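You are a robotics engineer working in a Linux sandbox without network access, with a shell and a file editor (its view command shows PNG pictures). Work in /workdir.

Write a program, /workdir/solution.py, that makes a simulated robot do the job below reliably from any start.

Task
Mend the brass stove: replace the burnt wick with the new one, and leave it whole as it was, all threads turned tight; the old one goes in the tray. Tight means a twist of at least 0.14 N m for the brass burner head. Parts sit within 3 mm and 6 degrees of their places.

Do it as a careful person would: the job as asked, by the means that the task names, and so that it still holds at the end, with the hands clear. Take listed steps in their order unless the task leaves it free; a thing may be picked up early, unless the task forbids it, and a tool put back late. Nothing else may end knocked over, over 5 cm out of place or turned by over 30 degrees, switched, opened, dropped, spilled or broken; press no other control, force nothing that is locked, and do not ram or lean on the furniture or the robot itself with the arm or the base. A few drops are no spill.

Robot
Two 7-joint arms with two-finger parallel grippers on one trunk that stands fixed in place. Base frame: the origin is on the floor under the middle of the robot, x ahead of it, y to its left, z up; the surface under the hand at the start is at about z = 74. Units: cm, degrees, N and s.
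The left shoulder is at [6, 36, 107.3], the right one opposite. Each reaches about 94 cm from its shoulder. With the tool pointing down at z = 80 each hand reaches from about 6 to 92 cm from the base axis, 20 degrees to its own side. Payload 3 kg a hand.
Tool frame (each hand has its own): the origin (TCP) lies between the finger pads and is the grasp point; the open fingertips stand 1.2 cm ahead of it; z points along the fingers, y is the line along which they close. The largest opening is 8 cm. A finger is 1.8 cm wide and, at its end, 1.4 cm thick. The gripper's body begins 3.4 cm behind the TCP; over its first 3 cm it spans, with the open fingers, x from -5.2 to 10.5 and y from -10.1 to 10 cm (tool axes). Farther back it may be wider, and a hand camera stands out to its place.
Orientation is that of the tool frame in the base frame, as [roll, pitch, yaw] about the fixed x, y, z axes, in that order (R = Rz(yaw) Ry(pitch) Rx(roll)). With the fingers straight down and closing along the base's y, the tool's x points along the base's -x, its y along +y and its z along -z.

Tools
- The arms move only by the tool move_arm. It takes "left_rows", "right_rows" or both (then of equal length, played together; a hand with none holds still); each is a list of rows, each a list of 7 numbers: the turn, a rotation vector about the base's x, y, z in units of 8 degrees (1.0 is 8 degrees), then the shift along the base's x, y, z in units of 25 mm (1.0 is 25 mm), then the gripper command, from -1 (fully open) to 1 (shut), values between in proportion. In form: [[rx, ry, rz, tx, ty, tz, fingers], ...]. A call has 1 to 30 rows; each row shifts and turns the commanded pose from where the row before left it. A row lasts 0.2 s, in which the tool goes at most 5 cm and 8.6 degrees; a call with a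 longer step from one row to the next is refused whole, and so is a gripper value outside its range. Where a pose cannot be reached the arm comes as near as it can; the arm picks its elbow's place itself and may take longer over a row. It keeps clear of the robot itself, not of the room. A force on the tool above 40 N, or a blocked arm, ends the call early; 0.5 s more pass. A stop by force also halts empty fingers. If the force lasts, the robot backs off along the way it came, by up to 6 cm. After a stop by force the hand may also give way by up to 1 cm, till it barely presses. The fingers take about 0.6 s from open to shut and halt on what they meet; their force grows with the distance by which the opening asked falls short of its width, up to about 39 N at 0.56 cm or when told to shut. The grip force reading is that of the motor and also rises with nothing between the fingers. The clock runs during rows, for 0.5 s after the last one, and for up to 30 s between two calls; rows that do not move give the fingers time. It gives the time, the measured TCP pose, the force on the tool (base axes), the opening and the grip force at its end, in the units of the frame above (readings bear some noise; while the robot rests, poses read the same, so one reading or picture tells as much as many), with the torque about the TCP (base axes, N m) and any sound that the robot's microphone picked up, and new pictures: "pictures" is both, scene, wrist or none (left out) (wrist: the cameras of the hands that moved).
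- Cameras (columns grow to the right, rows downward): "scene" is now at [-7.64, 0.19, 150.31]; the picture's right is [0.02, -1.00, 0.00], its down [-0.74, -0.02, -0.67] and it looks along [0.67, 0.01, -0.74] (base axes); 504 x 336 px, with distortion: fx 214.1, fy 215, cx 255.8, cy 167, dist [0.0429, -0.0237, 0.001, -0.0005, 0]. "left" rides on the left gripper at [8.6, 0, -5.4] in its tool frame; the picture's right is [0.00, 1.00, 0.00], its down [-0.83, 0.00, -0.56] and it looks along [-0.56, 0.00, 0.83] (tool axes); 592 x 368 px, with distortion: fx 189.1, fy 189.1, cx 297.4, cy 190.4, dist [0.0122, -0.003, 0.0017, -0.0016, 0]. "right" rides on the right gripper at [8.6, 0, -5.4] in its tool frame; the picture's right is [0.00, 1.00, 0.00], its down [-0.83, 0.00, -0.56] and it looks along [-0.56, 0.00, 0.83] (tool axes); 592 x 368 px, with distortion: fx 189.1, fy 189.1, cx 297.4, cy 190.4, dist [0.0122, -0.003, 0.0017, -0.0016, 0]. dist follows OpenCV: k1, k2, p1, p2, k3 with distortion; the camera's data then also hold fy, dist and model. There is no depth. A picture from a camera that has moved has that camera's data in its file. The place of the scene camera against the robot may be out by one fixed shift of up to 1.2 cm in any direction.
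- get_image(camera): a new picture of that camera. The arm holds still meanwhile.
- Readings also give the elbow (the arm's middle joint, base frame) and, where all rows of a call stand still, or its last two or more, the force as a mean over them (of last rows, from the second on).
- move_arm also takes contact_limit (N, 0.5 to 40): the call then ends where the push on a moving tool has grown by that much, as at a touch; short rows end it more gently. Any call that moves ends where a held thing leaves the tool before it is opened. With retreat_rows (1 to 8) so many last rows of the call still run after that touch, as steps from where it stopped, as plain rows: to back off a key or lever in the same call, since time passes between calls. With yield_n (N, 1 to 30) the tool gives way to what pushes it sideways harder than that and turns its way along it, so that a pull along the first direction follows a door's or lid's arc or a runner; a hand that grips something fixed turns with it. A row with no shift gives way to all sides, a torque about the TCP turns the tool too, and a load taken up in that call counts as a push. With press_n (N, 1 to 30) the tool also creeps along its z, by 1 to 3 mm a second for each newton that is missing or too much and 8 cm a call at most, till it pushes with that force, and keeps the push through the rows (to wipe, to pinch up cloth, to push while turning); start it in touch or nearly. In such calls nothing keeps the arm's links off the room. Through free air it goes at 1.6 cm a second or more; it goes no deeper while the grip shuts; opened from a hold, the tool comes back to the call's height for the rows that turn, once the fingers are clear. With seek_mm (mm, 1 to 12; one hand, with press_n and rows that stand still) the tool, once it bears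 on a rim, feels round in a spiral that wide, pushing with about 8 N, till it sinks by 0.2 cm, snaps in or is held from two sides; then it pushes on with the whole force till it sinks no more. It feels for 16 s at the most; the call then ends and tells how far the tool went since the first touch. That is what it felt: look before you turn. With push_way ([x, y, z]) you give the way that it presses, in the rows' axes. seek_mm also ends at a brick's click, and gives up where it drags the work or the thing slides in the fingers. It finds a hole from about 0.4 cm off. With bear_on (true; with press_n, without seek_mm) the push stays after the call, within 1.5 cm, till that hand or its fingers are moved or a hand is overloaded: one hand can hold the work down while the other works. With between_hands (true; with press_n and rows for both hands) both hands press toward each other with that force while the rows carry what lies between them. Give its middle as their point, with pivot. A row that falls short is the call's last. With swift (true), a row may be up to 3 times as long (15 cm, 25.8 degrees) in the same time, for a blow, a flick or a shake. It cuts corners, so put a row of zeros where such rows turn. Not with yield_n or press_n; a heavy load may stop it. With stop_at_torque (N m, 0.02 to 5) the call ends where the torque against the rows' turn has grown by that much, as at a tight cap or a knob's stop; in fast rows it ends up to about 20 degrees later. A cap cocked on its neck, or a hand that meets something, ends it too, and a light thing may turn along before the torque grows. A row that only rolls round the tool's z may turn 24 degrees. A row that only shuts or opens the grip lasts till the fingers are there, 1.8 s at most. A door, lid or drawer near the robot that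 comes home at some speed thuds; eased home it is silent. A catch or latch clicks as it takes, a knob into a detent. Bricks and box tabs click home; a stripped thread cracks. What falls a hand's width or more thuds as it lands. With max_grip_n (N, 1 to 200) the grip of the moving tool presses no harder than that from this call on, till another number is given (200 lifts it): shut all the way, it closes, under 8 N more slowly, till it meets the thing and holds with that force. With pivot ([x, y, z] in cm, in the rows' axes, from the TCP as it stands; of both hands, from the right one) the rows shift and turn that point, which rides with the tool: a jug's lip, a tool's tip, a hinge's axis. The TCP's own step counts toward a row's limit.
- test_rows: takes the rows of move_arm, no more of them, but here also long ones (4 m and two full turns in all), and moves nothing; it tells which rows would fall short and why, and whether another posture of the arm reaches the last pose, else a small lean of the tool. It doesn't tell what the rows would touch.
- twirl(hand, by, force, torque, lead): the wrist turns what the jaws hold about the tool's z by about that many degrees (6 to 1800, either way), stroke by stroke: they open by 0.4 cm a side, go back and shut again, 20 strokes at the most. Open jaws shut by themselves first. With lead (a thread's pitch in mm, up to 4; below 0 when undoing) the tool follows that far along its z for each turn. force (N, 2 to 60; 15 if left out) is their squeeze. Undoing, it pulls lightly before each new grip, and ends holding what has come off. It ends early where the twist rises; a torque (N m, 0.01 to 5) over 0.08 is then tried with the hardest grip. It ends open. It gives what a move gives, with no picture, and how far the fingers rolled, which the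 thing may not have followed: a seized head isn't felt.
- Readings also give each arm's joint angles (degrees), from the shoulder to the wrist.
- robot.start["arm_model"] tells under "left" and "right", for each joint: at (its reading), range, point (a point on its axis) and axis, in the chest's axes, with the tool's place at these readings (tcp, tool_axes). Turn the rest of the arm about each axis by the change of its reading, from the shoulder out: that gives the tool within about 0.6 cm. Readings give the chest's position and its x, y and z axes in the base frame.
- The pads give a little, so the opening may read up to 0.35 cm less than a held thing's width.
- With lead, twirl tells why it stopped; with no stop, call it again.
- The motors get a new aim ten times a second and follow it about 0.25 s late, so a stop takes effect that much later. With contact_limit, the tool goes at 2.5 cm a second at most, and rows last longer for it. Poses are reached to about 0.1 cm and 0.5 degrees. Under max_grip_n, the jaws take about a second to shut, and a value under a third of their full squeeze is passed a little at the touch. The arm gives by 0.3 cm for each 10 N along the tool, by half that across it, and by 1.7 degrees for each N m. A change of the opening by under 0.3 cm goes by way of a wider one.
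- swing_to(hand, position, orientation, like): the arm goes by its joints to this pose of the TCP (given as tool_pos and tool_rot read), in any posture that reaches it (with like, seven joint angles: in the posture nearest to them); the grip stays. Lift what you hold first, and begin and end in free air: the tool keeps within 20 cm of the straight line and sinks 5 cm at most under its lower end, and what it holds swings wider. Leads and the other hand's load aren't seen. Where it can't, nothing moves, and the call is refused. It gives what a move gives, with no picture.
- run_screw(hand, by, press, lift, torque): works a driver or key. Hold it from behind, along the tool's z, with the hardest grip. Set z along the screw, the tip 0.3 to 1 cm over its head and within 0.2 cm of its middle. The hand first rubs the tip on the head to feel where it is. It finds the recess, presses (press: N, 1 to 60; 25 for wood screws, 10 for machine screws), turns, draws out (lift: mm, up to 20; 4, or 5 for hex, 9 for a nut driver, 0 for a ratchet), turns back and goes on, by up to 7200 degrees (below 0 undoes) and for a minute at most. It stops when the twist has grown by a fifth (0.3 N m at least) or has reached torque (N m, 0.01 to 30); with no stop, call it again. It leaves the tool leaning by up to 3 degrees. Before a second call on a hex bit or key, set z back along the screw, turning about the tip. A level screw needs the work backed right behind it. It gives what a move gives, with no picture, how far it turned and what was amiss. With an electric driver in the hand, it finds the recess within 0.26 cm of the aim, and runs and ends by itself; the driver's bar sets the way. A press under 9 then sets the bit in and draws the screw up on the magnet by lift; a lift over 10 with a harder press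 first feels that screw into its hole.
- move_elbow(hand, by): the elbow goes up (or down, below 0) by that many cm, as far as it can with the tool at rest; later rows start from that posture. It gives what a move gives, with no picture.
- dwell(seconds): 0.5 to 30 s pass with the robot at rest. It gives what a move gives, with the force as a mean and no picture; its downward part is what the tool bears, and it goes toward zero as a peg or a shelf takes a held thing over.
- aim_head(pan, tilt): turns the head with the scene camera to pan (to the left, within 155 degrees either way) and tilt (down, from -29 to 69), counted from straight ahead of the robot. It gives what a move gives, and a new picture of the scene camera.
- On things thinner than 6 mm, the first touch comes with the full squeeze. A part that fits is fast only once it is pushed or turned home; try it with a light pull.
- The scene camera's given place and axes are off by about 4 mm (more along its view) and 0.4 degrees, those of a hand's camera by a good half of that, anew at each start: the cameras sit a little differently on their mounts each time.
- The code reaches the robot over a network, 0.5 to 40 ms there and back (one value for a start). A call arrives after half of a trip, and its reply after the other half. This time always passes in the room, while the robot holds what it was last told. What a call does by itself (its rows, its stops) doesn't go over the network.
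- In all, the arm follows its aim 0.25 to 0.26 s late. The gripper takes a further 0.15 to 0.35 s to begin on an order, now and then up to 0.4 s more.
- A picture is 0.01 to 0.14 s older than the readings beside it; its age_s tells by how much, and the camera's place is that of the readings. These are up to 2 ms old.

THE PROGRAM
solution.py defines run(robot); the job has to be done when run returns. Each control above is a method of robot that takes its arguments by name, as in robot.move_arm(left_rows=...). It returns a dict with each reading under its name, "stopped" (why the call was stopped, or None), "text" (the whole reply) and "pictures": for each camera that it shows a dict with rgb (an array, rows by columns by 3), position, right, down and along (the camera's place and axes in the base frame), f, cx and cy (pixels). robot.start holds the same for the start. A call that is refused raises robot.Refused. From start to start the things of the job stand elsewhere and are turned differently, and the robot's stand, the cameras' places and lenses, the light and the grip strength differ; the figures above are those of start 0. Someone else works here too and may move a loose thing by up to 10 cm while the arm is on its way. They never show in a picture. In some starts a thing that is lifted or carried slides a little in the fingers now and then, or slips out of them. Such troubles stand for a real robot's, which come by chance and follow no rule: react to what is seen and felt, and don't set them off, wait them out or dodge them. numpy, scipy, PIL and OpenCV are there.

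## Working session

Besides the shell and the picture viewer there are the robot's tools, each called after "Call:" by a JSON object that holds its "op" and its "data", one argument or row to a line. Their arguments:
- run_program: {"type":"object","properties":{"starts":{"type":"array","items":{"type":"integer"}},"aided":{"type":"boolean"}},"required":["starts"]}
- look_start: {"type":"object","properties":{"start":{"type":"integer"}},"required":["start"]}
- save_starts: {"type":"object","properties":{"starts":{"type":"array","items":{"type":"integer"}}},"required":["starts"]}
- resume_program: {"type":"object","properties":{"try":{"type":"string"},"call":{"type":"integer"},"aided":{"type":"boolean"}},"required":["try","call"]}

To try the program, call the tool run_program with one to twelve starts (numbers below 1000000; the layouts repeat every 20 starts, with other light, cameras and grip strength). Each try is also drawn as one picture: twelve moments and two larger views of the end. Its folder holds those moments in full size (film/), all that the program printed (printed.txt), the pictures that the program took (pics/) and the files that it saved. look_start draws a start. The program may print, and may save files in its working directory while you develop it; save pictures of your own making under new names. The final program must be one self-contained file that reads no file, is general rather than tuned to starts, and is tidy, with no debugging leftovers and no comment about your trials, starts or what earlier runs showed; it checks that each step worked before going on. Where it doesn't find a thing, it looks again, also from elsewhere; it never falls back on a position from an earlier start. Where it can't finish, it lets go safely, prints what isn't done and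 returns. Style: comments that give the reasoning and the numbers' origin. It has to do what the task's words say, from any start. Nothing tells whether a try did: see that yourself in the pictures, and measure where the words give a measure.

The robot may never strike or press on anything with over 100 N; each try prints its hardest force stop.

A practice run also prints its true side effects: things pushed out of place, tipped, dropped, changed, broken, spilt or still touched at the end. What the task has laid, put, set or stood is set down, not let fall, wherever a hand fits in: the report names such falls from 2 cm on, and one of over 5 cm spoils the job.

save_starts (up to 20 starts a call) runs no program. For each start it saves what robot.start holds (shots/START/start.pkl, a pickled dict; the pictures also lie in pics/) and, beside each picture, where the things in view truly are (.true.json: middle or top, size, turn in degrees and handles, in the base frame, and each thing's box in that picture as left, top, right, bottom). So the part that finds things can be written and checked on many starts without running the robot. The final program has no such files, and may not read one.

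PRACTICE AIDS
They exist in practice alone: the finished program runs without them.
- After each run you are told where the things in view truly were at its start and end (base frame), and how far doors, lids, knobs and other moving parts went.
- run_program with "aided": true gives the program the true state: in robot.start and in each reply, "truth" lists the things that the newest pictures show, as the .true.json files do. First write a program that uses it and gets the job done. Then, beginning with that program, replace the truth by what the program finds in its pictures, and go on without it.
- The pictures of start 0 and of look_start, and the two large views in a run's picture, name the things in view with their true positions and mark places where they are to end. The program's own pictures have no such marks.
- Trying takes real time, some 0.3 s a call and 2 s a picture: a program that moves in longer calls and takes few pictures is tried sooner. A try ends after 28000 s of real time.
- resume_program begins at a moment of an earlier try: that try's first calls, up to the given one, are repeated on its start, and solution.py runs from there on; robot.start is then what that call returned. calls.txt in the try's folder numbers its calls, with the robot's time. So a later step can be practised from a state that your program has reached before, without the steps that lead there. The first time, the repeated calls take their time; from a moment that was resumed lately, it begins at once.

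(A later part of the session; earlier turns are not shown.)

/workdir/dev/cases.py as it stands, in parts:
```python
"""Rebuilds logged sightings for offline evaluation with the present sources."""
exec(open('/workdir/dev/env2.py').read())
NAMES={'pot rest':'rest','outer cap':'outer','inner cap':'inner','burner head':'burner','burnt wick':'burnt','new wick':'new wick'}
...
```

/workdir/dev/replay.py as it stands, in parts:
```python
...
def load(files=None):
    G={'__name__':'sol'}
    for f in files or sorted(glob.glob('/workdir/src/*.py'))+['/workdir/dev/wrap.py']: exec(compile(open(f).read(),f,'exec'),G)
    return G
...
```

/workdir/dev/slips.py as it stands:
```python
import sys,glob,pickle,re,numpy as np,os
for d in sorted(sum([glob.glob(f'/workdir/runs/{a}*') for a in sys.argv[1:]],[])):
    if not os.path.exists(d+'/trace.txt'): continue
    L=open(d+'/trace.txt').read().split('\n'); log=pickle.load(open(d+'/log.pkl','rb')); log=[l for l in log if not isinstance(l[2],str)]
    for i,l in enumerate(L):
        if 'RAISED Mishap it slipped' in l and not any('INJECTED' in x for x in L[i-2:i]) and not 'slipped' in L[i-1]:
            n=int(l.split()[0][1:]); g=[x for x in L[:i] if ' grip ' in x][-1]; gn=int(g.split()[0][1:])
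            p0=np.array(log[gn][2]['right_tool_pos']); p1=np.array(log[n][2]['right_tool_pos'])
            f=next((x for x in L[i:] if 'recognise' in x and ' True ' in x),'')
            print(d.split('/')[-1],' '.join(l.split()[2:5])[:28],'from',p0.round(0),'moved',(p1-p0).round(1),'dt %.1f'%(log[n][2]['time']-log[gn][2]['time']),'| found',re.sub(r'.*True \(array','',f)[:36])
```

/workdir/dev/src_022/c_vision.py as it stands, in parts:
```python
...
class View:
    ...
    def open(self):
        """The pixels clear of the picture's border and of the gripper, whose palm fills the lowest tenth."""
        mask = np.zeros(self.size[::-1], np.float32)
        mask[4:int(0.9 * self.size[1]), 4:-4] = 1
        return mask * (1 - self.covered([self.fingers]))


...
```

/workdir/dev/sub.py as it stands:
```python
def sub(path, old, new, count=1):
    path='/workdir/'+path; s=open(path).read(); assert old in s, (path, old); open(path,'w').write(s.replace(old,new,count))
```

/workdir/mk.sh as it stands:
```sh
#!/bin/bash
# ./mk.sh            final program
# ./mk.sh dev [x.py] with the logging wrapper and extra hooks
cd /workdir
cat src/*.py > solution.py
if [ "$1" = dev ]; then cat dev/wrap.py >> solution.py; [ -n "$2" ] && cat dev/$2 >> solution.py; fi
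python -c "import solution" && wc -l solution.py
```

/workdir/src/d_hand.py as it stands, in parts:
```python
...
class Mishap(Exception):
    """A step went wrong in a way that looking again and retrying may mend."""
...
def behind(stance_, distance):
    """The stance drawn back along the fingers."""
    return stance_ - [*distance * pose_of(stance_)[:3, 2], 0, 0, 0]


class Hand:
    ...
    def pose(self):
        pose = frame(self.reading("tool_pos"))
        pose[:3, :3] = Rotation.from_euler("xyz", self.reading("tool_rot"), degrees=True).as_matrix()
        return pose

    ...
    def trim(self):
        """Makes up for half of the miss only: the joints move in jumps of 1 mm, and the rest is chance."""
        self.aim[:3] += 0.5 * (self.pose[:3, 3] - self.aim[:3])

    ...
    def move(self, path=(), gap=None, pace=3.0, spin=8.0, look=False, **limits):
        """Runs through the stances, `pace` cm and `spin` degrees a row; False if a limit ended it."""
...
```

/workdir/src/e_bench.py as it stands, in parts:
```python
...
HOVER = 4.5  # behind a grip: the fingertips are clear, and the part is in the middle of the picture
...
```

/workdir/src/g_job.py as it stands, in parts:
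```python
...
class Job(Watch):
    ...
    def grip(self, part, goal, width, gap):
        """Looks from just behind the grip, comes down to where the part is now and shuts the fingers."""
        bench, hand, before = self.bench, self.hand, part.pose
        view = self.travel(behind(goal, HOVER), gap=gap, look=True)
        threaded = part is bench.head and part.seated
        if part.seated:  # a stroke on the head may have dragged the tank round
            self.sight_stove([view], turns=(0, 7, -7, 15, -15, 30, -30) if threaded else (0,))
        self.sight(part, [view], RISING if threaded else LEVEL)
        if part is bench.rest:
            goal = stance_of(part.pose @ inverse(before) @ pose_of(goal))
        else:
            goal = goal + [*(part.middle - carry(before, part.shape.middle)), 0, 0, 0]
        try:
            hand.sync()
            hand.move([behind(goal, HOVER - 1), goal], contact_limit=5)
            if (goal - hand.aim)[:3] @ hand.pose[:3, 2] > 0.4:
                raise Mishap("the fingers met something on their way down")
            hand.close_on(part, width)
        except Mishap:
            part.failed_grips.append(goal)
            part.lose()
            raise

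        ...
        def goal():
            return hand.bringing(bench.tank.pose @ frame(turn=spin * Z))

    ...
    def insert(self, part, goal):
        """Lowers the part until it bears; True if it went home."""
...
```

Call:
{"op": "run_program", "data": {
  "starts": [45,27,29,30,31,32],
  "aided": true
}}

```text
start 45: the program ran to its end; ended at 816 s after 353 calls; force stops 0; side effects: none; picture: runs/025_start45/film.png
truly, at the start (base frame, cm): new wick middle [68.2, -42.3, 74.6], turned -85.0 degrees; drilled outer cap middle [70.5, -17.0, 87.9], turned -90.0 degrees; three legged pot rest middle [70.6, -17.0, 84.6], turned -90.0 degrees; brass burner head middle [70.5, -17.0, 86.2], turned -90.0 degrees; burnt wick middle [70.5, -17.0, 82.6], turned -90.0 degrees; scrap tray top [63.3, 10.4, 74.4], turned -73.0 degrees; tray middle [63.3, 10.4, 75.3], turned -73.0 degrees; brass stove tank middle [69.7, -17.0, 80.1], turned -90.0 degrees; red lead middle [88.4, 6.0, 74.3]; grey lead middle [88.4, 20.0, 74.2]; brass stove project board middle [69.5, -19.0, 75.0], turned -90.0 degrees
truly, at the end (base frame, cm): new wick middle [71.1, -16.9, 82.6], turned -81.0 degrees; drilled outer cap middle [71.1, -16.8, 87.9], turned 45.0 degrees; three legged pot rest middle [71.2, -16.8, 84.6], turned -84.0 degrees; brass burner head middle [71.1, -16.8, 86.2], turned 121.0 degrees; burnt wick middle [63.3, 10.3, 76.3], turned -73.0 degrees; scrap tray top [63.3, 10.4, 74.4], turned -73.0 degrees
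(rest stood over the wick)
(injected: burnt wick)
Trying to discard the burnt wick: it slipped out of the fingers
(injected: burnt wick)
Trying to discard the burnt wick: it slipped out of the fingers
Trying to put on the new wick: the pot rest is not where it was
Trying to put on the new wick: the pot rest had to be moved first
The wick is replaced, the stove is whole and tight, and the old wick is in the tray.
time 816.0 calls 353

start 27: the program ran to its end; ended at 652 s after 293 calls; force stops 0; side effects: none; picture: runs/025_start27/film.png
truly, at the start (base frame, cm): new wick middle [43.7, -23.6, 74.6], turned 24.0 degrees; drilled outer cap middle [50.5, 3.0, 87.9], turned -90.0 degrees; three legged pot rest middle [50.6, 3.0, 84.6], turned -90.0 degrees; brass burner head middle [50.5, 3.0, 86.2], turned -90.0 degrees; burnt wick middle [50.5, 3.0, 82.6], turned -90.0 degrees; scrap tray top [44.5, 27.0, 74.4], turned -91.0 degrees; brass stove leaflet middle [82.7, -24.1, 87.3], turned -103.0 degrees; red lead middle [68.4, 26.0, 74.3]; tray middle [44.5, 27.0, 75.3], turned -91.0 degrees; grey lead middle [68.4, 40.0, 74.2]; brass stove tank middle [49.7, 3.0, 80.1], turned -90.0 degrees; red plug middle [80.2, 29.0, 74.6], turned -90.0 degrees; red plug middle [80.2, 23.0, 74.6], turned -90.0 degrees; grey plug middle [80.1, 37.0, 74.5], turned -90.0 degrees; brass stove project board middle [49.5, 1.0, 75.0], turned -90.0 degrees; grey plug middle [80.1, 43.0, 74.5], turned -90.0 degrees
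truly, at the end (base frame, cm): new wick middle [51.2, 3.6, 82.6], turned 27.0 degrees; drilled outer cap middle [51.3, 3.6, 87.9], turned -90.0 degrees; three legged pot rest middle [51.3, 3.6, 84.6], turned -84.0 degrees; brass burner head middle [51.2, 3.6, 86.2], turned 34.0 degrees; burnt wick middle [45.0, 26.9, 75.0], turned -88.0 degrees; scrap tray top [44.5, 27.0, 74.4], turned -91.0 degrees; tray middle [44.5, 27.0, 75.3], turned -91.0 degrees
The wick is replaced, the stove is whole and tight, and the old wick is in the tray.
time 651.5 calls 293

start 29: the program ran to its end; ended at 755 s after 346 calls; force stops 0; side effects: none; picture: runs/025_start29/film.png
truly, at the start (base frame, cm): new wick middle [51.2, -22.6, 74.6], turned -21.0 degrees; drilled outer cap middle [65.5, -2.0, 87.9], turned -90.0 degrees; three legged pot rest middle [65.6, -2.0, 84.6], turned -90.0 degrees; brass burner head middle [65.5, -2.0, 86.2], turned -90.0 degrees; burnt wick middle [65.5, -2.0, 82.6], turned -90.0 degrees; scrap tray top [63.5, 23.3, 74.4], turned -90.0 degrees; tray middle [63.5, 23.3, 75.3], turned -90.0 degrees; brass stove tank middle [64.7, -2.0, 80.1], turned -90.0 degrees; brass stove project board middle [64.5, -4.0, 75.0], turned -90.0 degrees; red lead middle [83.4, 21.0, 74.3]
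truly, at the end (base frame, cm): new wick middle [66.0, -1.7, 82.6], turned -20.0 degrees; drilled outer cap middle [66.0, -1.7, 87.9], turned -90.0 degrees; three legged pot rest middle [66.1, -1.6, 84.6], turned -89.0 degrees; brass burner head middle [66.0, -1.6, 86.2], turned -17.0 degrees; burnt wick middle [63.6, 23.2, 75.0], turned -87.0 degrees; scrap tray top [63.5, 23.3, 74.4], turned -89.0 degrees
(injected: new wick)
Trying to put on the new wick: it slipped out of the fingers
The wick is replaced, the stove is whole and tight, and the old wick is in the tray.
time 754.7 calls 346

start 30: the program ran to its end; ended at 713 s after 326 calls; force stops 0; side effects: none; picture: runs/025_start30/film.png
truly, at the start (base frame, cm): new wick middle [64.0, -21.7, 75.8], turned 99.0 degrees; drilled outer cap middle [65.5, -7.0, 87.9], turned -90.0 degrees; three legged pot rest middle [65.6, -7.0, 84.6], turned -90.0 degrees; brass burner head middle [65.5, -7.0, 86.2], turned -90.0 degrees; burnt wick middle [65.5, -7.0, 82.6], turned -90.0 degrees; scrap tray top [60.4, 18.7, 74.4], turned -73.0 degrees; tray middle [60.4, 18.7, 75.3], turned -73.0 degrees; brass stove tank middle [64.7, -7.0, 80.1], turned -90.0 degrees; brass stove project board middle [64.5, -9.0, 75.0], turned -90.0 degrees; red lead middle [83.4, 16.0, 74.3]
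truly, at the end (base frame, cm): new wick middle [66.0, -6.0, 82.6], turned 59.0 degrees; drilled outer cap middle [66.0, -6.0, 87.9], turned -90.0 degrees; three legged pot rest middle [66.1, -6.0, 84.6], turned -77.0 degrees; brass burner head middle [66.1, -6.0, 86.2], turned -11.0 degrees; burnt wick middle [60.4, 18.6, 75.0], turned -65.0 degrees; scrap tray top [60.4, 18.7, 74.4], turned -73.0 degrees
(injected: outer cap)
Trying to take off the outer cap: it slipped out of the fingers
(injected: new wick)
Trying to put on the new wick: it slipped out of the fingers
The wick is replaced, the stove is whole and tight, and the old wick is in the tray.
time 712.9 calls 326

start 31: the program ran to its end; ended at 821 s after 372 calls; force stops 0; side effects: none; picture: runs/025_start31/film.png
truly, at the start (base frame, cm): new wick middle [58.2, -25.8, 75.8], turned 82.0 degrees; drilled outer cap middle [55.5, -12.0, 87.9], turned -90.0 degrees; three legged pot rest middle [55.6, -12.0, 84.6], turned -90.0 degrees; brass burner head middle [55.5, -12.0, 86.2], turned -90.0 degrees; burnt wick middle [55.5, -12.0, 82.6], turned -90.0 degrees; scrap tray top [54.2, 15.6, 74.4], turned -82.0 degrees; tray middle [54.2, 15.6, 75.3], turned -82.0 degrees; brass stove tank middle [54.7, -12.0, 80.1], turned -90.0 degrees; brass stove project board middle [54.5, -14.0, 75.0], turned -90.0 degrees
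truly, at the end (base frame, cm): new wick middle [56.6, -11.0, 82.6], turned 20.0 degrees; drilled outer cap middle [56.5, -11.1, 87.9], turned -90.0 degrees; three legged pot rest middle [56.6, -11.1, 84.6], turned -87.0 degrees; brass burner head middle [56.6, -11.1, 86.2], turned -54.0 degrees; burnt wick middle [54.1, 15.4, 75.0], turned -70.0 degrees; scrap tray top [54.3, 15.7, 74.4], turned -82.0 degrees
(injected: burner head)
Trying to take off the burner head: it slipped out of the fingers
Trying to discard the burnt wick: the fingers closed to 4.4 cm where 3.8 was expected
Trying to discard the burnt wick: the fingers closed to 4.3 cm where 3.8 was expected
(injected: burner head)
Trying to put on the burner head: it slipped out of the fingers
Trying to put on the burner head: it has shifted too far in the fingers
The wick is replaced, the stove is whole and tight, and the old wick is in the tray.
time 821.2 calls 372

start 32: the program ran to its end; ended at 1051 s after 486 calls; force stops 0; side effects: none; picture: runs/025_start32/film.png
truly, at the start (base frame, cm): new wick middle [46.3, -27.5, 74.6], turned -71.0 degrees; drilled outer cap middle [60.5, -12.0, 87.9], turned -90.0 degrees; three legged pot rest middle [60.6, -12.0, 84.6], turned -90.0 degrees; brass burner head middle [60.5, -12.0, 86.2], turned -90.0 degrees; burnt wick middle [60.5, -12.0, 82.6], turned -90.0 degrees; scrap tray top [58.1, 15.2, 74.4], turned -104.0 degrees; tray middle [58.1, 15.2, 75.3], turned -104.0 degrees; brass stove tank middle [59.7, -12.0, 80.1], turned -90.0 degrees; brass stove project board middle [59.5, -14.0, 75.0], turned -90.0 degrees; red lead middle [78.4, 11.0, 74.3]; grey lead middle [78.4, 25.0, 74.2]
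truly, at the end (base frame, cm): new wick middle [61.2, -12.1, 82.6], turned -70.0 degrees; drilled outer cap middle [61.3, -12.0, 87.9], turned 146.0 degrees; three legged pot rest middle [61.3, -11.9, 84.6], turned -85.0 degrees; brass burner head middle [61.2, -12.0, 86.2], turned 63.0 degrees; burnt wick middle [58.3, 15.1, 75.0], turned -101.0 degrees; scrap tray top [58.1, 15.3, 74.4], turned -104.0 degrees
(injected: outer cap)
Trying to take off the outer cap: it slipped out of the fingers
Trying to take off the burner head: it slipped out of the fingers
Trying to put on the burner head: it slipped out of the fingers
Trying to put on the burner head: it slipped out of the fingers
(injected: outer cap)
Trying to put on the outer cap: it slipped out of the fingers
The wick is replaced, the stove is whole and tight, and the old wick is in the tray.
time 1051.2 calls 486
```

```bash
cd /workdir; grep -A24 -m1 INJECTED runs/025_start31/trace.txt | cut -c1-190; echo ...; grep -A16 "INJECTED" runs/025_start31/trace.txt | tail -17 | cut -c1-190; echo; python dev/slips.py 025
```

```text
#132 t312 INJECTED DROP burner head [51.89, -23.79, 84.27]
#132 t312 take_off ['burner head'] RAISED Mishap it slipped out of the fingers [1.39, 1.11, 1.48]
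#139 t323 recognise burner head near [ 51.85 -23.73  76.56] True (array([ 53.86, -19.98,  77.19]), 46, 'ERR [-0.04  0.02 -0.01] tilt 46.0/49') [1.24, 1.16] 16.2s
#139 t323 search ======== burner head [1.24, 1.16] 16.7s
#141 t346 sight_stove [ 56.19 -11.6   75.19] yaw 3.7 ERR [-0.14 -0.05] -0.3 [1.15] 0.4s
#141 t346 sight burnt wick [ 56.27 -11.57  82.59] ERR [-0.03  0.03 -0.01] tilt 0.0/0 [1.77] 0.2s
#145 t351 grip ['burnt wick'] RAISED Mishap the fingers closed to 4.4 cm where 3.8 was expected [1.15, 1.77]
#145 t351 discard ['burnt wick'] RAISED Mishap the fingers closed to 4.4 cm where 3.8 was expected [1.15, 1.77]
#152 t361 recognise burnt wick near [ 56.19 -11.6   82.59] True (array([ 56.33, -11.44,  82.62]), 3, 'ERR [0.03 0.06 0.02] tilt 2.9/0') [1.69, 0.0] 5.4s
#152 t361 search ======== burnt wick [1.69, 0.0] 5.7s
#154 t372 sight_stove [ 56.2  -11.51  75.19] yaw 3.7 ERR [-0.12 -0.07] -0.3 [1.1] 0.4s
#154 t372 sight burnt wick [ 56.29 -11.46  82.59] ERR [-0.01  0.04 -0.01] tilt 0.0/0 [1.68] 0.2s
#158 t378 grip ['burnt wick'] RAISED Mishap the fingers closed to 4.3 cm where 3.8 was expected [1.1, 1.68]
#158 t378 discard ['burnt wick'] RAISED Mishap the fingers closed to 4.3 cm where 3.8 was expected [1.1, 1.68]
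#165 t389 recognise burnt wick near [ 56.2  -11.51  82.59] True (array([ 56.41, -11.55,  82.73]), 10, 'ERR [ 0.01 -0.05  0.13] tilt 10.5/0') [1.72, 0.0] 5.1s
#165 t389 search ======== burnt wick [1.72, 0.0] 5.5s
#167 t400 sight burnt wick [ 56.46 -11.6   82.73] ERR [ 0.06 -0.1   0.13] tilt 10.5/0 [1.52] 0.2s
#170 t405 grip burnt wick at [ 56.71 -11.6   83.79 -14.9    0.    10.3 ] F[-0.6 -0.4 -0.3] T[ 0.03 -0.01  0.  ] op 3.61 [1.52] 0.4s
#172 t410 sight_tray  [] 0.0s
#172 t410 sight_load burnt wick in hand [ 0.21 -0.01  0.29] [ -0.   -13.08  -0.  ] ERR [ 0.22  0.01 -0.12] tilt 13.2/10 [0.89, 1.62] 0.6s
#176 t417 sight burnt wick [54.11 15.44 74.99] ERR [ 0.01  0.04 -0.01] tilt 0.0/0 [1.61] 0.2s
#176 t417 discard ======== burnt wick [0.89, 1.62, 1.61] 2.0s
#178 t423 sight new wick [ 58.2  -25.74  75.79] ERR [-0.   -0.04 -0.01] tilt 0.0/0 [2.02] 0.1s
#181 t428 grip new wick at [ 58.21 -25.72  77.17  59.9    0.2   -0.1 ] F[-0.2 -0.8 -0.4] T[0.02 0.02 0.01] op 3.66 [2.02] 0.4s
#184 t432 sight_load new wick in hand [0.03 0.   0.27] [-0.   0.1  0. ] ERR [-0.05 -0.03  0.  ] tilt 0.1/0 [1.74, 1.83] 0.5s
...
#215 t483 INJECTED DROP burner head [50.49, -28.6, 82.4]
#215 t483 put_on ['burner head'] RAISED Mishap it slipped out of the fingers [1.55]
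#222 t495 recognise burner head near [ 50.43 -28.69  76.56] True (array([ 49.52, -30.88,  77.  ]), 0, 'ERR [ 0.02  0.02 -0.  ] tilt 0.0/0') [1.36, 1.37] 14.4s
#222 t495 search ======== burner head [1.36, 1.37] 14.9s
#224 t515 sight burner head [ 49.53 -30.9   77.  ] ERR [ 0.03 -0.   -0.  ] tilt 0.0/0 [1.47] 0.2s
#227 t520 grip burner head at [ 49.7  -30.88  77.35  14.7    0.1   -0.1 ] F[-0.3 -0.3 -0.2] T[-0.01 -0.03 -0.05] op 4.29 [1.47] 0.3s
#230 t527 sight_load burner head in hand [ 0.12 -0.01  0.54] [ 0.    5.15 -0.  ] ERR [ 0.02 -0.02  0.07] tilt 5.2/4 [0.89, 1.33] 0.7s
#230 t527 sight_stove [ 56.16 -11.52  75.19] yaw 3.3 ERR [-0.17  0.04] 0.3 [1.22] 0.4s
#230 t527 put_on ['burner head'] RAISED Mishap it has shifted too far in the fingers [0.89, 1.33, 1.22]
#233 t536 sight_load burner head in hand [ 0.12 -0.01  0.54] [0.   5.15 0.  ] ERR [ 0.04 -0.02  0.02] tilt 0.3/1 [1.49, 1.51] 0.6s
#237 t543 sight burner head [ 57.51 -46.16  75.8 ] ERR [ 0.01 -0.06 -0.  ] tilt 0.0/0 [1.4] 0.2s
#240 t548 sight burner head [ 57.56 -46.13  75.8 ] ERR [ 0.06 -0.03 -0.  ] tilt 0.0/0 [1.54] 0.2s
#243 t552 grip burner head at [ 57.45 -45.9   76.13  -0.1    0.1   -0.  ] F[-0.9  0.8  0.7] T[0.01 0.01 0.01] op 4.32 [1.54] 0.4s
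#246 t560 sight_load burner head in hand [-0.11  0.    0.03] [ 0.  0. -0.] ERR [-0.09 -0.01  0.02] tilt 0.1/1 [1.38, 1.42] 0.7s
#246 t560 sight_stove [ 56.15 -11.49  75.19] yaw 3.2 ERR [-0.18  0.07] 0.2 [1.25] 0.4s
#251 t565 insert burner head True miss [ 0.01  0.09  0.37 -0.06  0.3   0.  ] F[ 0.1  1.4 -1.4] [] 0.0s
#252 t572 turn_head -255 True at [ 56.29 -11.39  86.79 -71.8    0.4   -0.1 ] F[-0.7 -1.8 10.5] T[-0.01  0.13 -0.03] op 4.32 [] 0.1s

025_start32 take_off ['burner head'] from [ 61. -11.  87.] moved [ -8.7 -26.7  -8.3] dt 6.8 | found ([ 52.3 , -38.09,  75.79]), 0, 'ERR 
025_start32 put_on ['burner head'] from [ 52. -38.  76.] moved [ 5.8 18.4  9.7] dt 5.7 | found ([ 58.18, -20.47,  76.99]), 0, 'ERR 
025_start32 put_on ['burner head'] from [ 52. -38.  76.] moved [1.4 4.5 5.7] dt 3.3 | found ([ 52.17, -37.55,  75.79]), 0, 'ERR 
```

```bash
cd /workdir && grep -A7 INJECTED runs/025_start45/trace.txt | cut -c1-190; grep -A12 "sight \['pot rest'\] RAISED" runs/025_start45/trace.txt | cut -c1-190; echo; grep  "recognise\|INJ" runs/025_start32/trace.txt runs/025_start30/trace.txt runs/025_start29/trace.txt -h | cut -c1-190
```

```text
#144 t342 INJECTED DROP burnt wick [68.39, -8.23, 85.68]
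#144 t342 discard ['burnt wick'] RAISED Mishap it slipped out of the fingers [1.15, 1.62]
#151 t352 recognise burnt wick near [68.35 -8.24 76.35] True (array([68.7 , -5.72, 77.08]), 90, 'ERR [-0.   -0.02 -0.02] tilt 90.0/90') [1.75, 1.75] 6.0s
#151 t352 search ======== burnt wick [1.75, 1.75] 6.5s
#153 t362 sight burnt wick [68.72 -5.7  77.08] ERR [ 0.02 -0.   -0.02] tilt 90.0/90 [1.86] 0.1s
#156 t368 grip burnt wick at [68.66 -5.74 77.07 87.63 -0.2  15.2 ] F[-0.5  0.8 -0.5] T[-0.03 -0.01 -0.01] op 3.66 [1.86] 0.2s
#159 t373 INJECTED DROP burnt wick [66.94, -0.42, 81.53]
#159 t373 discard ['burnt wick'] RAISED Mishap it slipped out of the fingers [1.86]
#166 t384 recognise burnt wick near [66.96 -0.39 75.15] True (array([67.96, -3.82, 77.08]), 90, 'ERR [ 0.06 -0.02 -0.02] tilt 90.0/90') [1.78, 1.79] 5.6s
#166 t384 search ======== burnt wick [1.78, 1.79] 6.0s
#168 t394 sight burnt wick [67.95 -3.85 77.08] ERR [ 0.05 -0.05 -0.02] tilt 90.0/90 [1.91] 0.1s
#171 t399 grip burnt wick at [67.94 -3.85 77.04 79.13 -0.2  15.1 ] F[-0.4  0.5  0.4] T[ 0.01 -0.02  0.02] op 3.69 [1.91] 0.2s
#173 t403 sight_tray  [] 0.0s
#173 t403 sight_load burnt wick in hand [-1.06  0.   -0.32] [-0.  74.9 -0. ] ERR [-0.05 -0.03  0.01] tilt 90.0/90 [1.63, 1.67] 0.4s
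#180 t427 sight ['pot rest'] RAISED Mishap the pot rest is not where it was [0.15]
#180 t427 grip ['pot rest'] RAISED Mishap the pot rest is not where it was [0.15]
#180 t427 put_on ['new wick'] RAISED Mishap the pot rest is not where it was [0.15]
#187 t437 recognise_rest pot rest near [ 68.6  -46.65  79.9 ] True (array([ 62.51, -46.49,  80.94]), 'ERR [-0.09  0.01 -0.06] tilt 0.3/0') [1.51] 8.3s
#193 t458 sight pot rest [ 62.52 -46.49  80.93] ERR [-0.08  0.01 -0.07] tilt 0.1/0 [1.54] 7.1s
#193 t458 search ======== pot rest [1.51, 1.54] 16.0s
#195 t482 sight pot rest [ 62.56 -46.53  80.93] ERR [-0.04 -0.03 -0.07] tilt 0.1/0 [1.68] 0.4s
#198 t487 grip pot rest at [ 64.71 -46.51  87.35  -0.8    0.2    0.3 ] F[ 0.2  0.7 -0.6] T[-0.02  0.02 -0.04] op 0.50 [1.68] 0.4s
#201 t493 sight_load pot rest in hand [ 0.02 -0.   -0.04] [-0.01 -0.41 -0.17] ERR [-0.05 -0.05 -0.  ] tilt 0.4/0 [1.66, 1.66] 1.7s
#205 t500 sight pot rest [ 66.65 -81.04  80.96] ERR [-0.05 -0.04 -0.04] tilt 0.0/0 [1.77] 0.3s
#205 t500 put_on ['new wick'] RAISED Mishap the pot rest had to be moved first [1.66, 1.66, 1.77]
#207 t506 sight new wick [ 68.2  -42.33  74.58] ERR [ 0.   -0.03 -0.02] tilt 0.0/0 [1.94] 0.1s
#210 t512 grip new wick at [ 68.22 -42.35  75.66   0.     0.     0.1 ] F[ 0.9  1.  -0.4] T[-0.01  0.   -0.01] op 3.71 [1.94] 0.2s

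#33 t84 recognise new wick near [ 47.48 -27.5   75.09] True (array([ 46.29, -27.5 ,  74.59]), 0, 'ERR [-0.01  0.   -0.01] tilt 0.0/0') [2.06, 2.06] 5.8s
#55 t134 INJECTED DROP outer cap [60.76, -36.28, 79.77]
#62 t145 recognise outer cap near [ 60.55 -36.28  75.4 ] False  [] 0.4s
#78 t175 recognise outer cap near [ 61.98 -44.5   75.09] True (array([ 62.05, -44.24,  75.43]), 0, 'ERR [-0.05  0.06  0.03] tilt 0.0/180') [1.94, 1.91] 6.7s
#159 t367 recognise burner head near [ 52.41 -38.19  75.35] True (array([ 52.3 , -38.09,  75.79]), 0, 'ERR [-0.    0.01 -0.01] tilt 0.0/0') [1.46, 1.49] 14.8s
#202 t464 recognise burner head near [ 58.32 -19.64  76.55] True (array([ 58.18, -20.47,  76.99]), 0, 'ERR [-0.02  0.03 -0.01] tilt 0.0/0') [1.42, 1.43] 17.8s
#229 t526 recognise burner head near [ 53.8  -33.53  75.35] True (array([ 52.17, -37.55,  75.79]), 0, 'ERR [-0.03  0.05 -0.01] tilt 0.0/0') [1.54, 1.53] 14.5s
#349 t758 recognise outer cap near [ 62.42 -36.05  75.4 ] True (array([ 62.49, -37.03,  75.84]), 90, 'ERR [-0.01  0.07 -0.06] tilt 90.0/90') [1.63, 1.75] 5.4s
#375 t805 INJECTED DROP outer cap [60.69, -30.8, 82.67]
#381 t814 recognise outer cap near [ 60.64 -30.8   76.6 ] False  [] 0.4s
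#397 t846 recognise outer cap near [ 60.98 -40.    75.09] True (array([ 61.18, -39.64,  75.43]), 0, 'ERR [-0.02  0.06  0.03] tilt 0.0/180') [1.93, 1.88] 6.4s
#418 t886 recognise outer cap near [ 62.56 -35.91  75.4 ] True (array([ 62.5 , -37.1 ,  75.84]), 90, 'ERR [-0.   -0.    0.04] tilt 90.0/90') [1.47, 1.61] 5.3s
#441 t936 recognise outer cap near [ 60.32 -36.01  75.4 ] True (array([ 60.39, -36.06,  75.43]), 0, 'ERR [-0.01  0.04  0.03] tilt 0.0/0') [2.01, 2.0] 6.2s
#33 t80 recognise new wick near [ 64.01 -21.99  76.28] True (array([ 64.  , -21.68,  75.78]), 0, 'ERR [ 0.    0.02 -0.02] tilt 0.0/0') [2.08, 2.09] 5.7s
#54 t127 INJECTED DROP outer cap [65.69, -12.28, 92.68]
#60 t136 recognise outer cap near [ 65.61 -12.28  76.59] False  [] 0.3s
#76 t168 recognise outer cap near [65.5  -6.98 89.68] True (array([65.46, -7.  , 87.84]), 5, 'ERR [-0.04 -0.1  -0.06] tilt 4.8/0') [1.9, 1.39] 7.9s
#191 t418 INJECTED DROP new wick [66.27, -6.32, 86.97]
#198 t428 recognise new wick near [66.15 -6.4  82.58] True (array([66.03, -6.36, 82.56]), 3, 'ERR [ 0.03 -0.06 -0.04] tilt 3.5/0') [2.23, 0.0] 6.1s
#33 t82 recognise new wick near [ 51.99 -22.49  75.04] True (array([ 51.23, -22.62,  74.54]), 0, 'ERR [ 0.03 -0.02 -0.06] tilt 0.0/0') [2.0, 1.99] 5.4s
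#174 t396 INJECTED DROP new wick [55.53, -16.37, 81.95]
#181 t406 recognise new wick near [ 55.63 -16.37  76.31] False  [] 0.3s
#197 t438 recognise new wick near [ 52.49 -21.49  75.04] True (array([ 51.79, -21.63,  74.54]), 0, 'ERR [-0.01 -0.03 -0.06] tilt 0.0/0') [2.01, 1.99] 5.6s
```

```bash
cd /workdir && cat dev/calls.py | head -20; python dev/calls.py 025_start31 141 146 | cut -c1-230; python dev/calls.py 025_start31 154 158 | cut -c1-230; grep -h " grip burnt wick" runs/02[135]*/trace.txt | cut -c1-130
```

```text
import sys,pickle,numpy as np
np.set_printoptions(precision=2, suppress=True, linewidth=220)
L=pickle.load(open(f'/workdir/runs/{sys.argv[1]}/log.pkl','rb'))
for i in range(int(sys.argv[2]),int(sys.argv[3])+1):
    n,k,r=L[i]; s='left' if 'left_rows' in k else 'right'; rows=np.array(k.get(s+'_rows',[[0]*7]))
    o={a:b for a,b in k.items() if not a.endswith('rows')}
    if isinstance(r,str): print(i,n,'REFUSED',r[:200]); continue
    if n=='test_rows': print(i,n,rows[:,3:6].sum(0)*2.5,r['text'][:int(sys.argv[4]) if len(sys.argv)>4 else 60]); continue
    print(i,s[0],len(rows),'rows',rows[:,3:6].sum(0)*2.5,'g%.2f'%rows[-1,6],o,'->',r[s+'_tool_pos'],r[s+'_tool_rot'],'F',r[s+'_wrist_force'],'op',r[s+'_opening'],(r['stopped'] or '')[:90])
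141 r 22 rows [ 5.33 11.07  1.45] g-0.35 {'pictures': 'wrist'} -> [56.31, -11.45, 88.15] [179.9, 0.1, 180.0] F [0.2, 0.6, 0.3] op 5.38 
142 r 3 rows [-0.04 -0.12 -4.46] g-0.35 {'contact_limit': 5, 'pictures': 'none'} -> [56.29, -11.47, 83.39] [179.9, 0.1, 180.0] F [-0.6, -0.1, -0.3] op 5.38 
143 r 1 rows [0. 0. 0.] g1.00 {'max_grip_n': 20, 'pictures': 'none'} -> [56.29, -11.48, 83.45] [179.9, 0.1, 179.9] F [-0.1, -0.4, 0.4] op 4.37 
144 r 1 rows [0. 0. 0.] g1.00 {'pictures': 'none'} -> [56.29, -11.48, 83.45] [179.9, 0.1, 179.9] F [1.6, 0.1, 0.0] op 4.37 
145 r 1 rows [0. 0. 0.] g-0.52 {'pictures': 'none'} -> [56.29, -11.48, 83.45] [179.9, 0.1, 179.9] F [-0.8, -0.4, 0.0] op 6.07 
146 test_rows [ 1.38 -0.87  6.47] every row is in reach
154 r 18 rows [ 1.41 -1.07 -1.95] g-0.35 {'pictures': 'wrist'} -> [56.48, -11.5, 88.13] [-179.8, -1.9, -149.9] F [-0.7, -0.5, 0.0] op 5.44 
155 r 3 rows [-0.13  0.02 -4.44] g-0.35 {'contact_limit': 5, 'pictures': 'none'} -> [56.45, -11.43, 83.41] [180.0, -2.4, -150.0] F [-0.1, -1.4, -0.1] op 5.44 
156 r 1 rows [0. 0. 0.] g1.00 {'max_grip_n': 20, 'pictures': 'none'} -> [56.45, -11.41, 83.42] [180.0, -2.4, -149.8] F [-0.3, -0.5, 0.5] op 4.35 
157 r 1 rows [0. 0. 0.] g1.00 {'pictures': 'none'} -> [56.45, -11.41, 83.42] [180.0, -2.4, -149.8] F [0.2, 0.2, -0.2] op 4.35 
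158 r 1 rows [0. 0. 0.] g-0.51 {'pictures': 'none'} -> [56.45, -11.41, 83.42] [180.0, -2.4, -150.3] F [-0.7, -0.5, -0.6] op 6.09 
#158 t357 grip burnt wick at [60.48  3.16 83.74  0.1  -0.3  -0.  ] F[ 0.1 -0.6 -0.1] T[ 0.   -0.01  0.04] op 3.71 [1.2, 1.71] 0.4s
#142 t328 grip burnt wick at [ 55.75 -11.51  83.67   0.4    0.1   -0.  ] F[-0.2  0.2  2.6] T[ 0.03  0.01 -0.05] op 3.71 [1.2, 1.69
#156 t352 grip burnt wick at [ 55.95 -11.18  83.93  59.7   -0.    11.3 ] F[ 0.4 -0.7  0.3] T[ 0.   -0.01 -0.02] op 3.67 [1.65] 0.2
#142 t324 grip burnt wick at [55.59 -6.95 83.67  0.   -0.1  -0.  ] F[-0.1  0.7  0.6] T[-0.01 -0.02 -0.01] op 3.72 [1.18, 1.74] 0.4
#158 t359 grip burnt wick at [60.99 -1.82 83.65 -0.3   0.3  -0.  ] F[-0.4  0.5 -0.8] T[ 0.    0.   -0.04] op 3.69 [1.03, 1.52] 0.4
#142 t329 grip burnt wick at [55.86 -6.78 83.69 -0.   -0.1  -0.2 ] F[ 0.9 -1.8  2.4] T[-0.09 -0.02  0.02] op 3.70 [1.19, 1.71] 0.4
#142 t327 grip burnt wick at [55.86 -6.61 83.69  0.4   0.1  -0.3 ] F[ 0.3 -0.6 -0.5] T[ 0.04 -0.03  0.04] op 3.73 [1.19, 1.76] 0.5
#157 t362 grip burnt wick at [65.74 -1.63 83.69  0.1  -0.3  -0.3 ] F[ 0.3  0.7 -0.4] T[ 0.01  0.03 -0.01] op 3.72 [1.17, 1.67] 0.5
#142 t323 grip burnt wick at [60.75 -1.72 83.64  0.    0.   -0.2 ] F[-0.7  0.5  0.2] T[0. 0. 0.] op 3.74 [1.16, 1.7] 0.4s
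#142 t327 grip burnt wick at [ 60.69 -11.43  83.69  -0.1    0.     0.1 ] F[ 0.5  0.7 -0.9] T[-0.02 -0.03 -0.02] op 3.70 [1.19, 1.6
#142 t324 grip burnt wick at [ 60.94 -11.69  83.62  -0.1    0.     0.3 ] F[-0.5 -0.3 -0.2] T[-0.04  0.02 -0.03] op 3.72 [1.19, 1.7
#158 t362 grip burnt wick at [ 60.05  -2.01  76.93 -74.88   0.3   -6.8 ] F[-0.6 -0.3 -0.4] T[-0.02  0.02  0.05] op 3.71 [1.68] 0.3
#265 t685 grip burnt wick at [65.67 -1.89 83.72  0.3   0.   -0.  ] F[ 0.  -0.3  0.9] T[-0.02  0.02  0.03] op 3.72 [1.16, 1.77] 0.5
#251 t583 grip burnt wick at [66.09 -6.62 83.7   0.1   0.   -0.1 ] F[0.4 0.  0.6] T[ 0.02 -0.02 -0.02] op 3.70 [1.05, 1.58] 0.6s
#145 t341 grip burnt wick at [ 56.06 -11.57  83.66  -0.     0.2    0.3 ] F[-0.4  0.3  0.5] T[-0.01 -0.02  0.05] op 3.74 [1.17, 1.6
#152 t365 grip burnt wick at [ 71.29 -16.46  83.73   0.2   -0.    -0.2 ] F[0.  0.1 0. ] T[ 0.01  0.04 -0.04] op 3.70 [1.19, 1.79] 
#142 t329 grip burnt wick at [50.96  3.37 83.63  0.   -0.    0.4 ] F[-1.1  0.5  0.3] T[-0.01 -0.01  0.  ] op 3.73 [1.15, 1.67] 0.6
#158 t364 grip burnt wick at [65.83 -1.48 83.66 -0.1   0.2  -0.  ] F[ 0.9 -1.9  0.2] T[-0.03  0.    0.02] op 3.75 [1.18, 1.69] 0.6
#172 t388 grip burnt wick at [66.05 -6.44 83.66  0.   -0.3   0.2 ] F[-0.2  0.5 -0.5] T[ 0.03  0.01 -0.01] op 3.68 [1.18, 1.67] 0.6
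#170 t405 grip burnt wick at [ 56.71 -11.6   83.79 -14.9    0.    10.3 ] F[-0.6 -0.4 -0.3] T[ 0.03 -0.01  0.  ] op 3.61 [1.52] 0.4
#164 t393 grip burnt wick at [ 61.03 -11.56  83.81   0.1    0.3   -0.  ] F[ 0.6 -0.1 -0.5] T[-0.01 -0.01 -0.02] op 3.72 [1.22, 1.7
#141 t337 grip burnt wick at [ 70.9  -16.77  83.65   0.1    0.1   -0.2 ] F[ 0.5 -0.1 -0.5] T[ 0.03  0.04 -0.03] op 3.72 [1.15, 1.6
#156 t368 grip burnt wick at [68.66 -5.74 77.07 87.63 -0.2  15.2 ] F[-0.5  0.8 -0.5] T[-0.03 -0.01 -0.01] op 3.66 [1.86] 0.2s
#171 t399 grip burnt wick at [67.94 -3.85 77.04 79.13 -0.2  15.1 ] F[-0.4  0.5  0.4] T[ 0.01 -0.02  0.02] op 3.69 [1.91] 0.2s
```

```bash
cd /workdir && cat > /tmp/m1.py <<'E'
import pickle,glob,numpy as np
np.set_printoptions(precision=2,suppress=True,linewidth=200)
M=[]
for d in sorted(glob.glob('/workdir/runs/02[135]*')):
    L=[l for l in pickle.load(open(d+'/log.pkl','rb'))]
    prev=None
    for i,(n,k,r) in enumerate(L):
        if isinstance(r,str) or n=='test_rows': continue
        if k.get('contact_limit')==5 and not r['stopped']:
            s='left' if 'left_rows' in k else 'right'
            miss=np.array(r[s+'_tool_pos'])-prev[s+'_tool_pos']-2.5*np.array(k[s+'_rows'])[:,3:6].sum(0)
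            M.append(miss)
            if np.linalg.norm(miss)>0.24: print(d[-11:],i,miss,r[s+'_tool_pos'],r[s+'_joint angles'])
        prev=r
M=np.array(M); print(len(M),M.std(0),np.percentile(np.linalg.norm(M,axis=1),[50,90,99]))
E
python /tmp/m1.py; python - <<'E'
import pickle
L=pickle.load(open('/workdir/runs/025_start31/log.pkl','rb'))
print(L[142][2]['text'][:900]); print(L[141][2]['right_joint angles'])
E
```

```text
021_start14 183 [0.05 0.24 0.04] [57.61, -45.73, 76.14] [-19.0, 30.9, 7.0, 129.8, -10.5, 19.9, -3.3]
021_start17 210 [-0.19 -0.07  0.17] [55.64, -7.13, 86.63] [8.3, 23.6, 21.8, 121.8, -14.1, 37.2, -143.5]
023_start24 274 [-0.22 -0.12  0.11] [57.49, -36.16, 76.01] [6.8, 30.0, -5.7, 131.8, 9.9, 18.5, -7.6]
023_start24 318 [ 0.04  0.03 -0.29] [64.06, -69.7, 87.01] [-30.2, 34.9, 0.1, 99.2, 0.2, 45.3, -34.6]
025_start29 156 [0.03 0.27 0.01] [65.85, -1.49, 83.65] [22.5, 45.0, 11.7, 88.0, -11.4, 48.4, 38.4]
025_start31 61 [-0.2   0.14 -0.08] [55.3, -11.84, 88.21] [11.6, 17.1, 14.3, 127.7, -7.2, 35.6, 31.2]
025_start31 142 [ 0.02  0.1  -0.3 ] [56.29, -11.47, 83.39] [0.4, 26.5, 24.6, 124.7, -20.2, 32.5, 39.9]
025_start31 155 [ 0.1   0.05 -0.28] [56.45, -11.43, 83.41] [-4.8, 28.7, 30.2, 122.2, -23.9, 37.4, 12.3]
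025_start31 179 [0.02 0.01 0.28] [58.22, -25.73, 77.17] [-19.4, 34.0, 26.9, 127.2, -34.6, 26.0, -24.7]
025_start31 196 [ 0.09  0.12 -0.19] [54.03, -19.92, 78.03] [-24.6, 33.7, 36.6, 132.5, -31.7, 24.4, -74.2]
025_start31 241 [-0.11  0.23  0.03] [57.45, -45.9, 76.12] [-30.0, 32.1, 16.1, 129.3, -23.7, 21.3, 6.1]
025_start31 329 [-0.3  -0.03  0.04] [57.31, -36.15, 75.98] [14.3, 30.6, -11.8, 131.9, 18.9, 18.8, -14.0]
025_start31 353 [-0.15  0.23 -0.03] [59.41, -63.79, 87.36] [-4.4, 26.8, -23.6, 115.9, 16.0, 40.0, -38.2]
025_start32 49 [ 0.2  -0.16 -0.14] [60.72, -12.12, 88.2] [14.1, 23.6, 9.7, 116.8, -5.8, 40.4, 27.5]
025_start32 93 [ 0.12 -0.28 -0.11] [60.64, -12.25, 86.39] [25.7, 25.0, -2.3, 117.5, 1.8, 37.6, 94.3]
025_start32 205 [ 0.07 -0.2  -0.22] [58.3, -20.63, 76.82] [-15.3, 35.6, 26.4, 127.7, -32.0, 18.1, -23.5]
025_start32 217 [0.1  0.06 0.31] [52.46, -37.95, 76.4] [-17.5, 25.6, 11.6, 141.0, -19.1, 14.9, 11.4]
025_start32 232 [-0.16  0.29 -0.01] [52.09, -37.26, 76.08] [-15.2, 25.7, 10.1, 141.8, -19.2, 13.4, 12.8]
025_start32 369 [ 0.05 -0.16 -0.36] [60.69, -36.56, 75.58] [20.8, 35.7, -18.6, 124.2, 27.8, 24.0, -20.2]
025_start32 444 [0.13 0.22 0.15] [60.57, -35.84, 76.09] [35.0, 39.0, -31.2, 123.2, 42.6, 28.7, -29.0]
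445 [0.08 0.08 0.08] [0.11 0.2  0.31]
time: 348.5
left_tool_pos: [42.22, 45.96, 112.02]
left_tool_rot: [-180.0, 0.0, 180.0]
left_wrist_force: [-0.1, 1.5, 0.0]
left_torque: [0.0, 0.04, -0.01]
left_opening: 7.98
left_finger_force: 0.1
left_joint angles: [10.6, -35.4, -22.1, 142.7, -13.3, 71.2, -3.3]
left_elbow: [-5.65, 41.23, 137.18]
right_tool_pos: [56.29, -11.47, 83.39]
right_tool_rot: [179.9, 0.1, 180.0]
right_wrist_force: [-0.6, -0.1, -0.3]
right_torque: [0.0, 0.0, 0.04]
right_opening: 5.38
right_finger_force: 0.1
right_joint angles: [0.4, 26.5, 24.6, 124.7, -20.2, 32.5, 39.9]
right_elbow: [26.84, -32.18, 132.15]
right joints allow a turn about the tool's z of: [130.0, -270.0]
chest position: [-0.0, -0.02, 107.3]
chest axes: [[1.0, 0.0, 0.0], [0.0, 1.0, 0.0], [0.0, 0.0, 1.0]]
head pan, tilt: [2.7, 48.0]
[-0.6, 20.2, 26.4, 125.0, -14.6, 37.5, 36.1]
```

```bash
cd /workdir && python - <<'E'
import sys; sys.path.insert(0,'/workdir/dev')
from sub import sub
sub('src/g_job.py','''            hand.move([behind(goal, HOVER - 1), goal], contact_limit=5)
            if (goal - hand.aim)[:3] @ hand.pose[:3, 2] > 0.4:
                raise Mishap("the fingers met something on their way down")
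''','''            arrived = hand.move([behind(goal, HOVER - 1), goal], contact_limit=5)
            if (goal - hand.aim)[:3] @ hand.pose[:3, 2] > 0.4:
                raise Mishap("the fingers met something on their way down")
            if arrived and np.linalg.norm(goal[:3] - hand.pose[:3, 3]) > 0.17:  # the holds leave 0.2 to spare
                hand.trim()
                hand.move([goal])
''')
E
./mk.sh dev x5.py
```

```text
1880 solution.py
```

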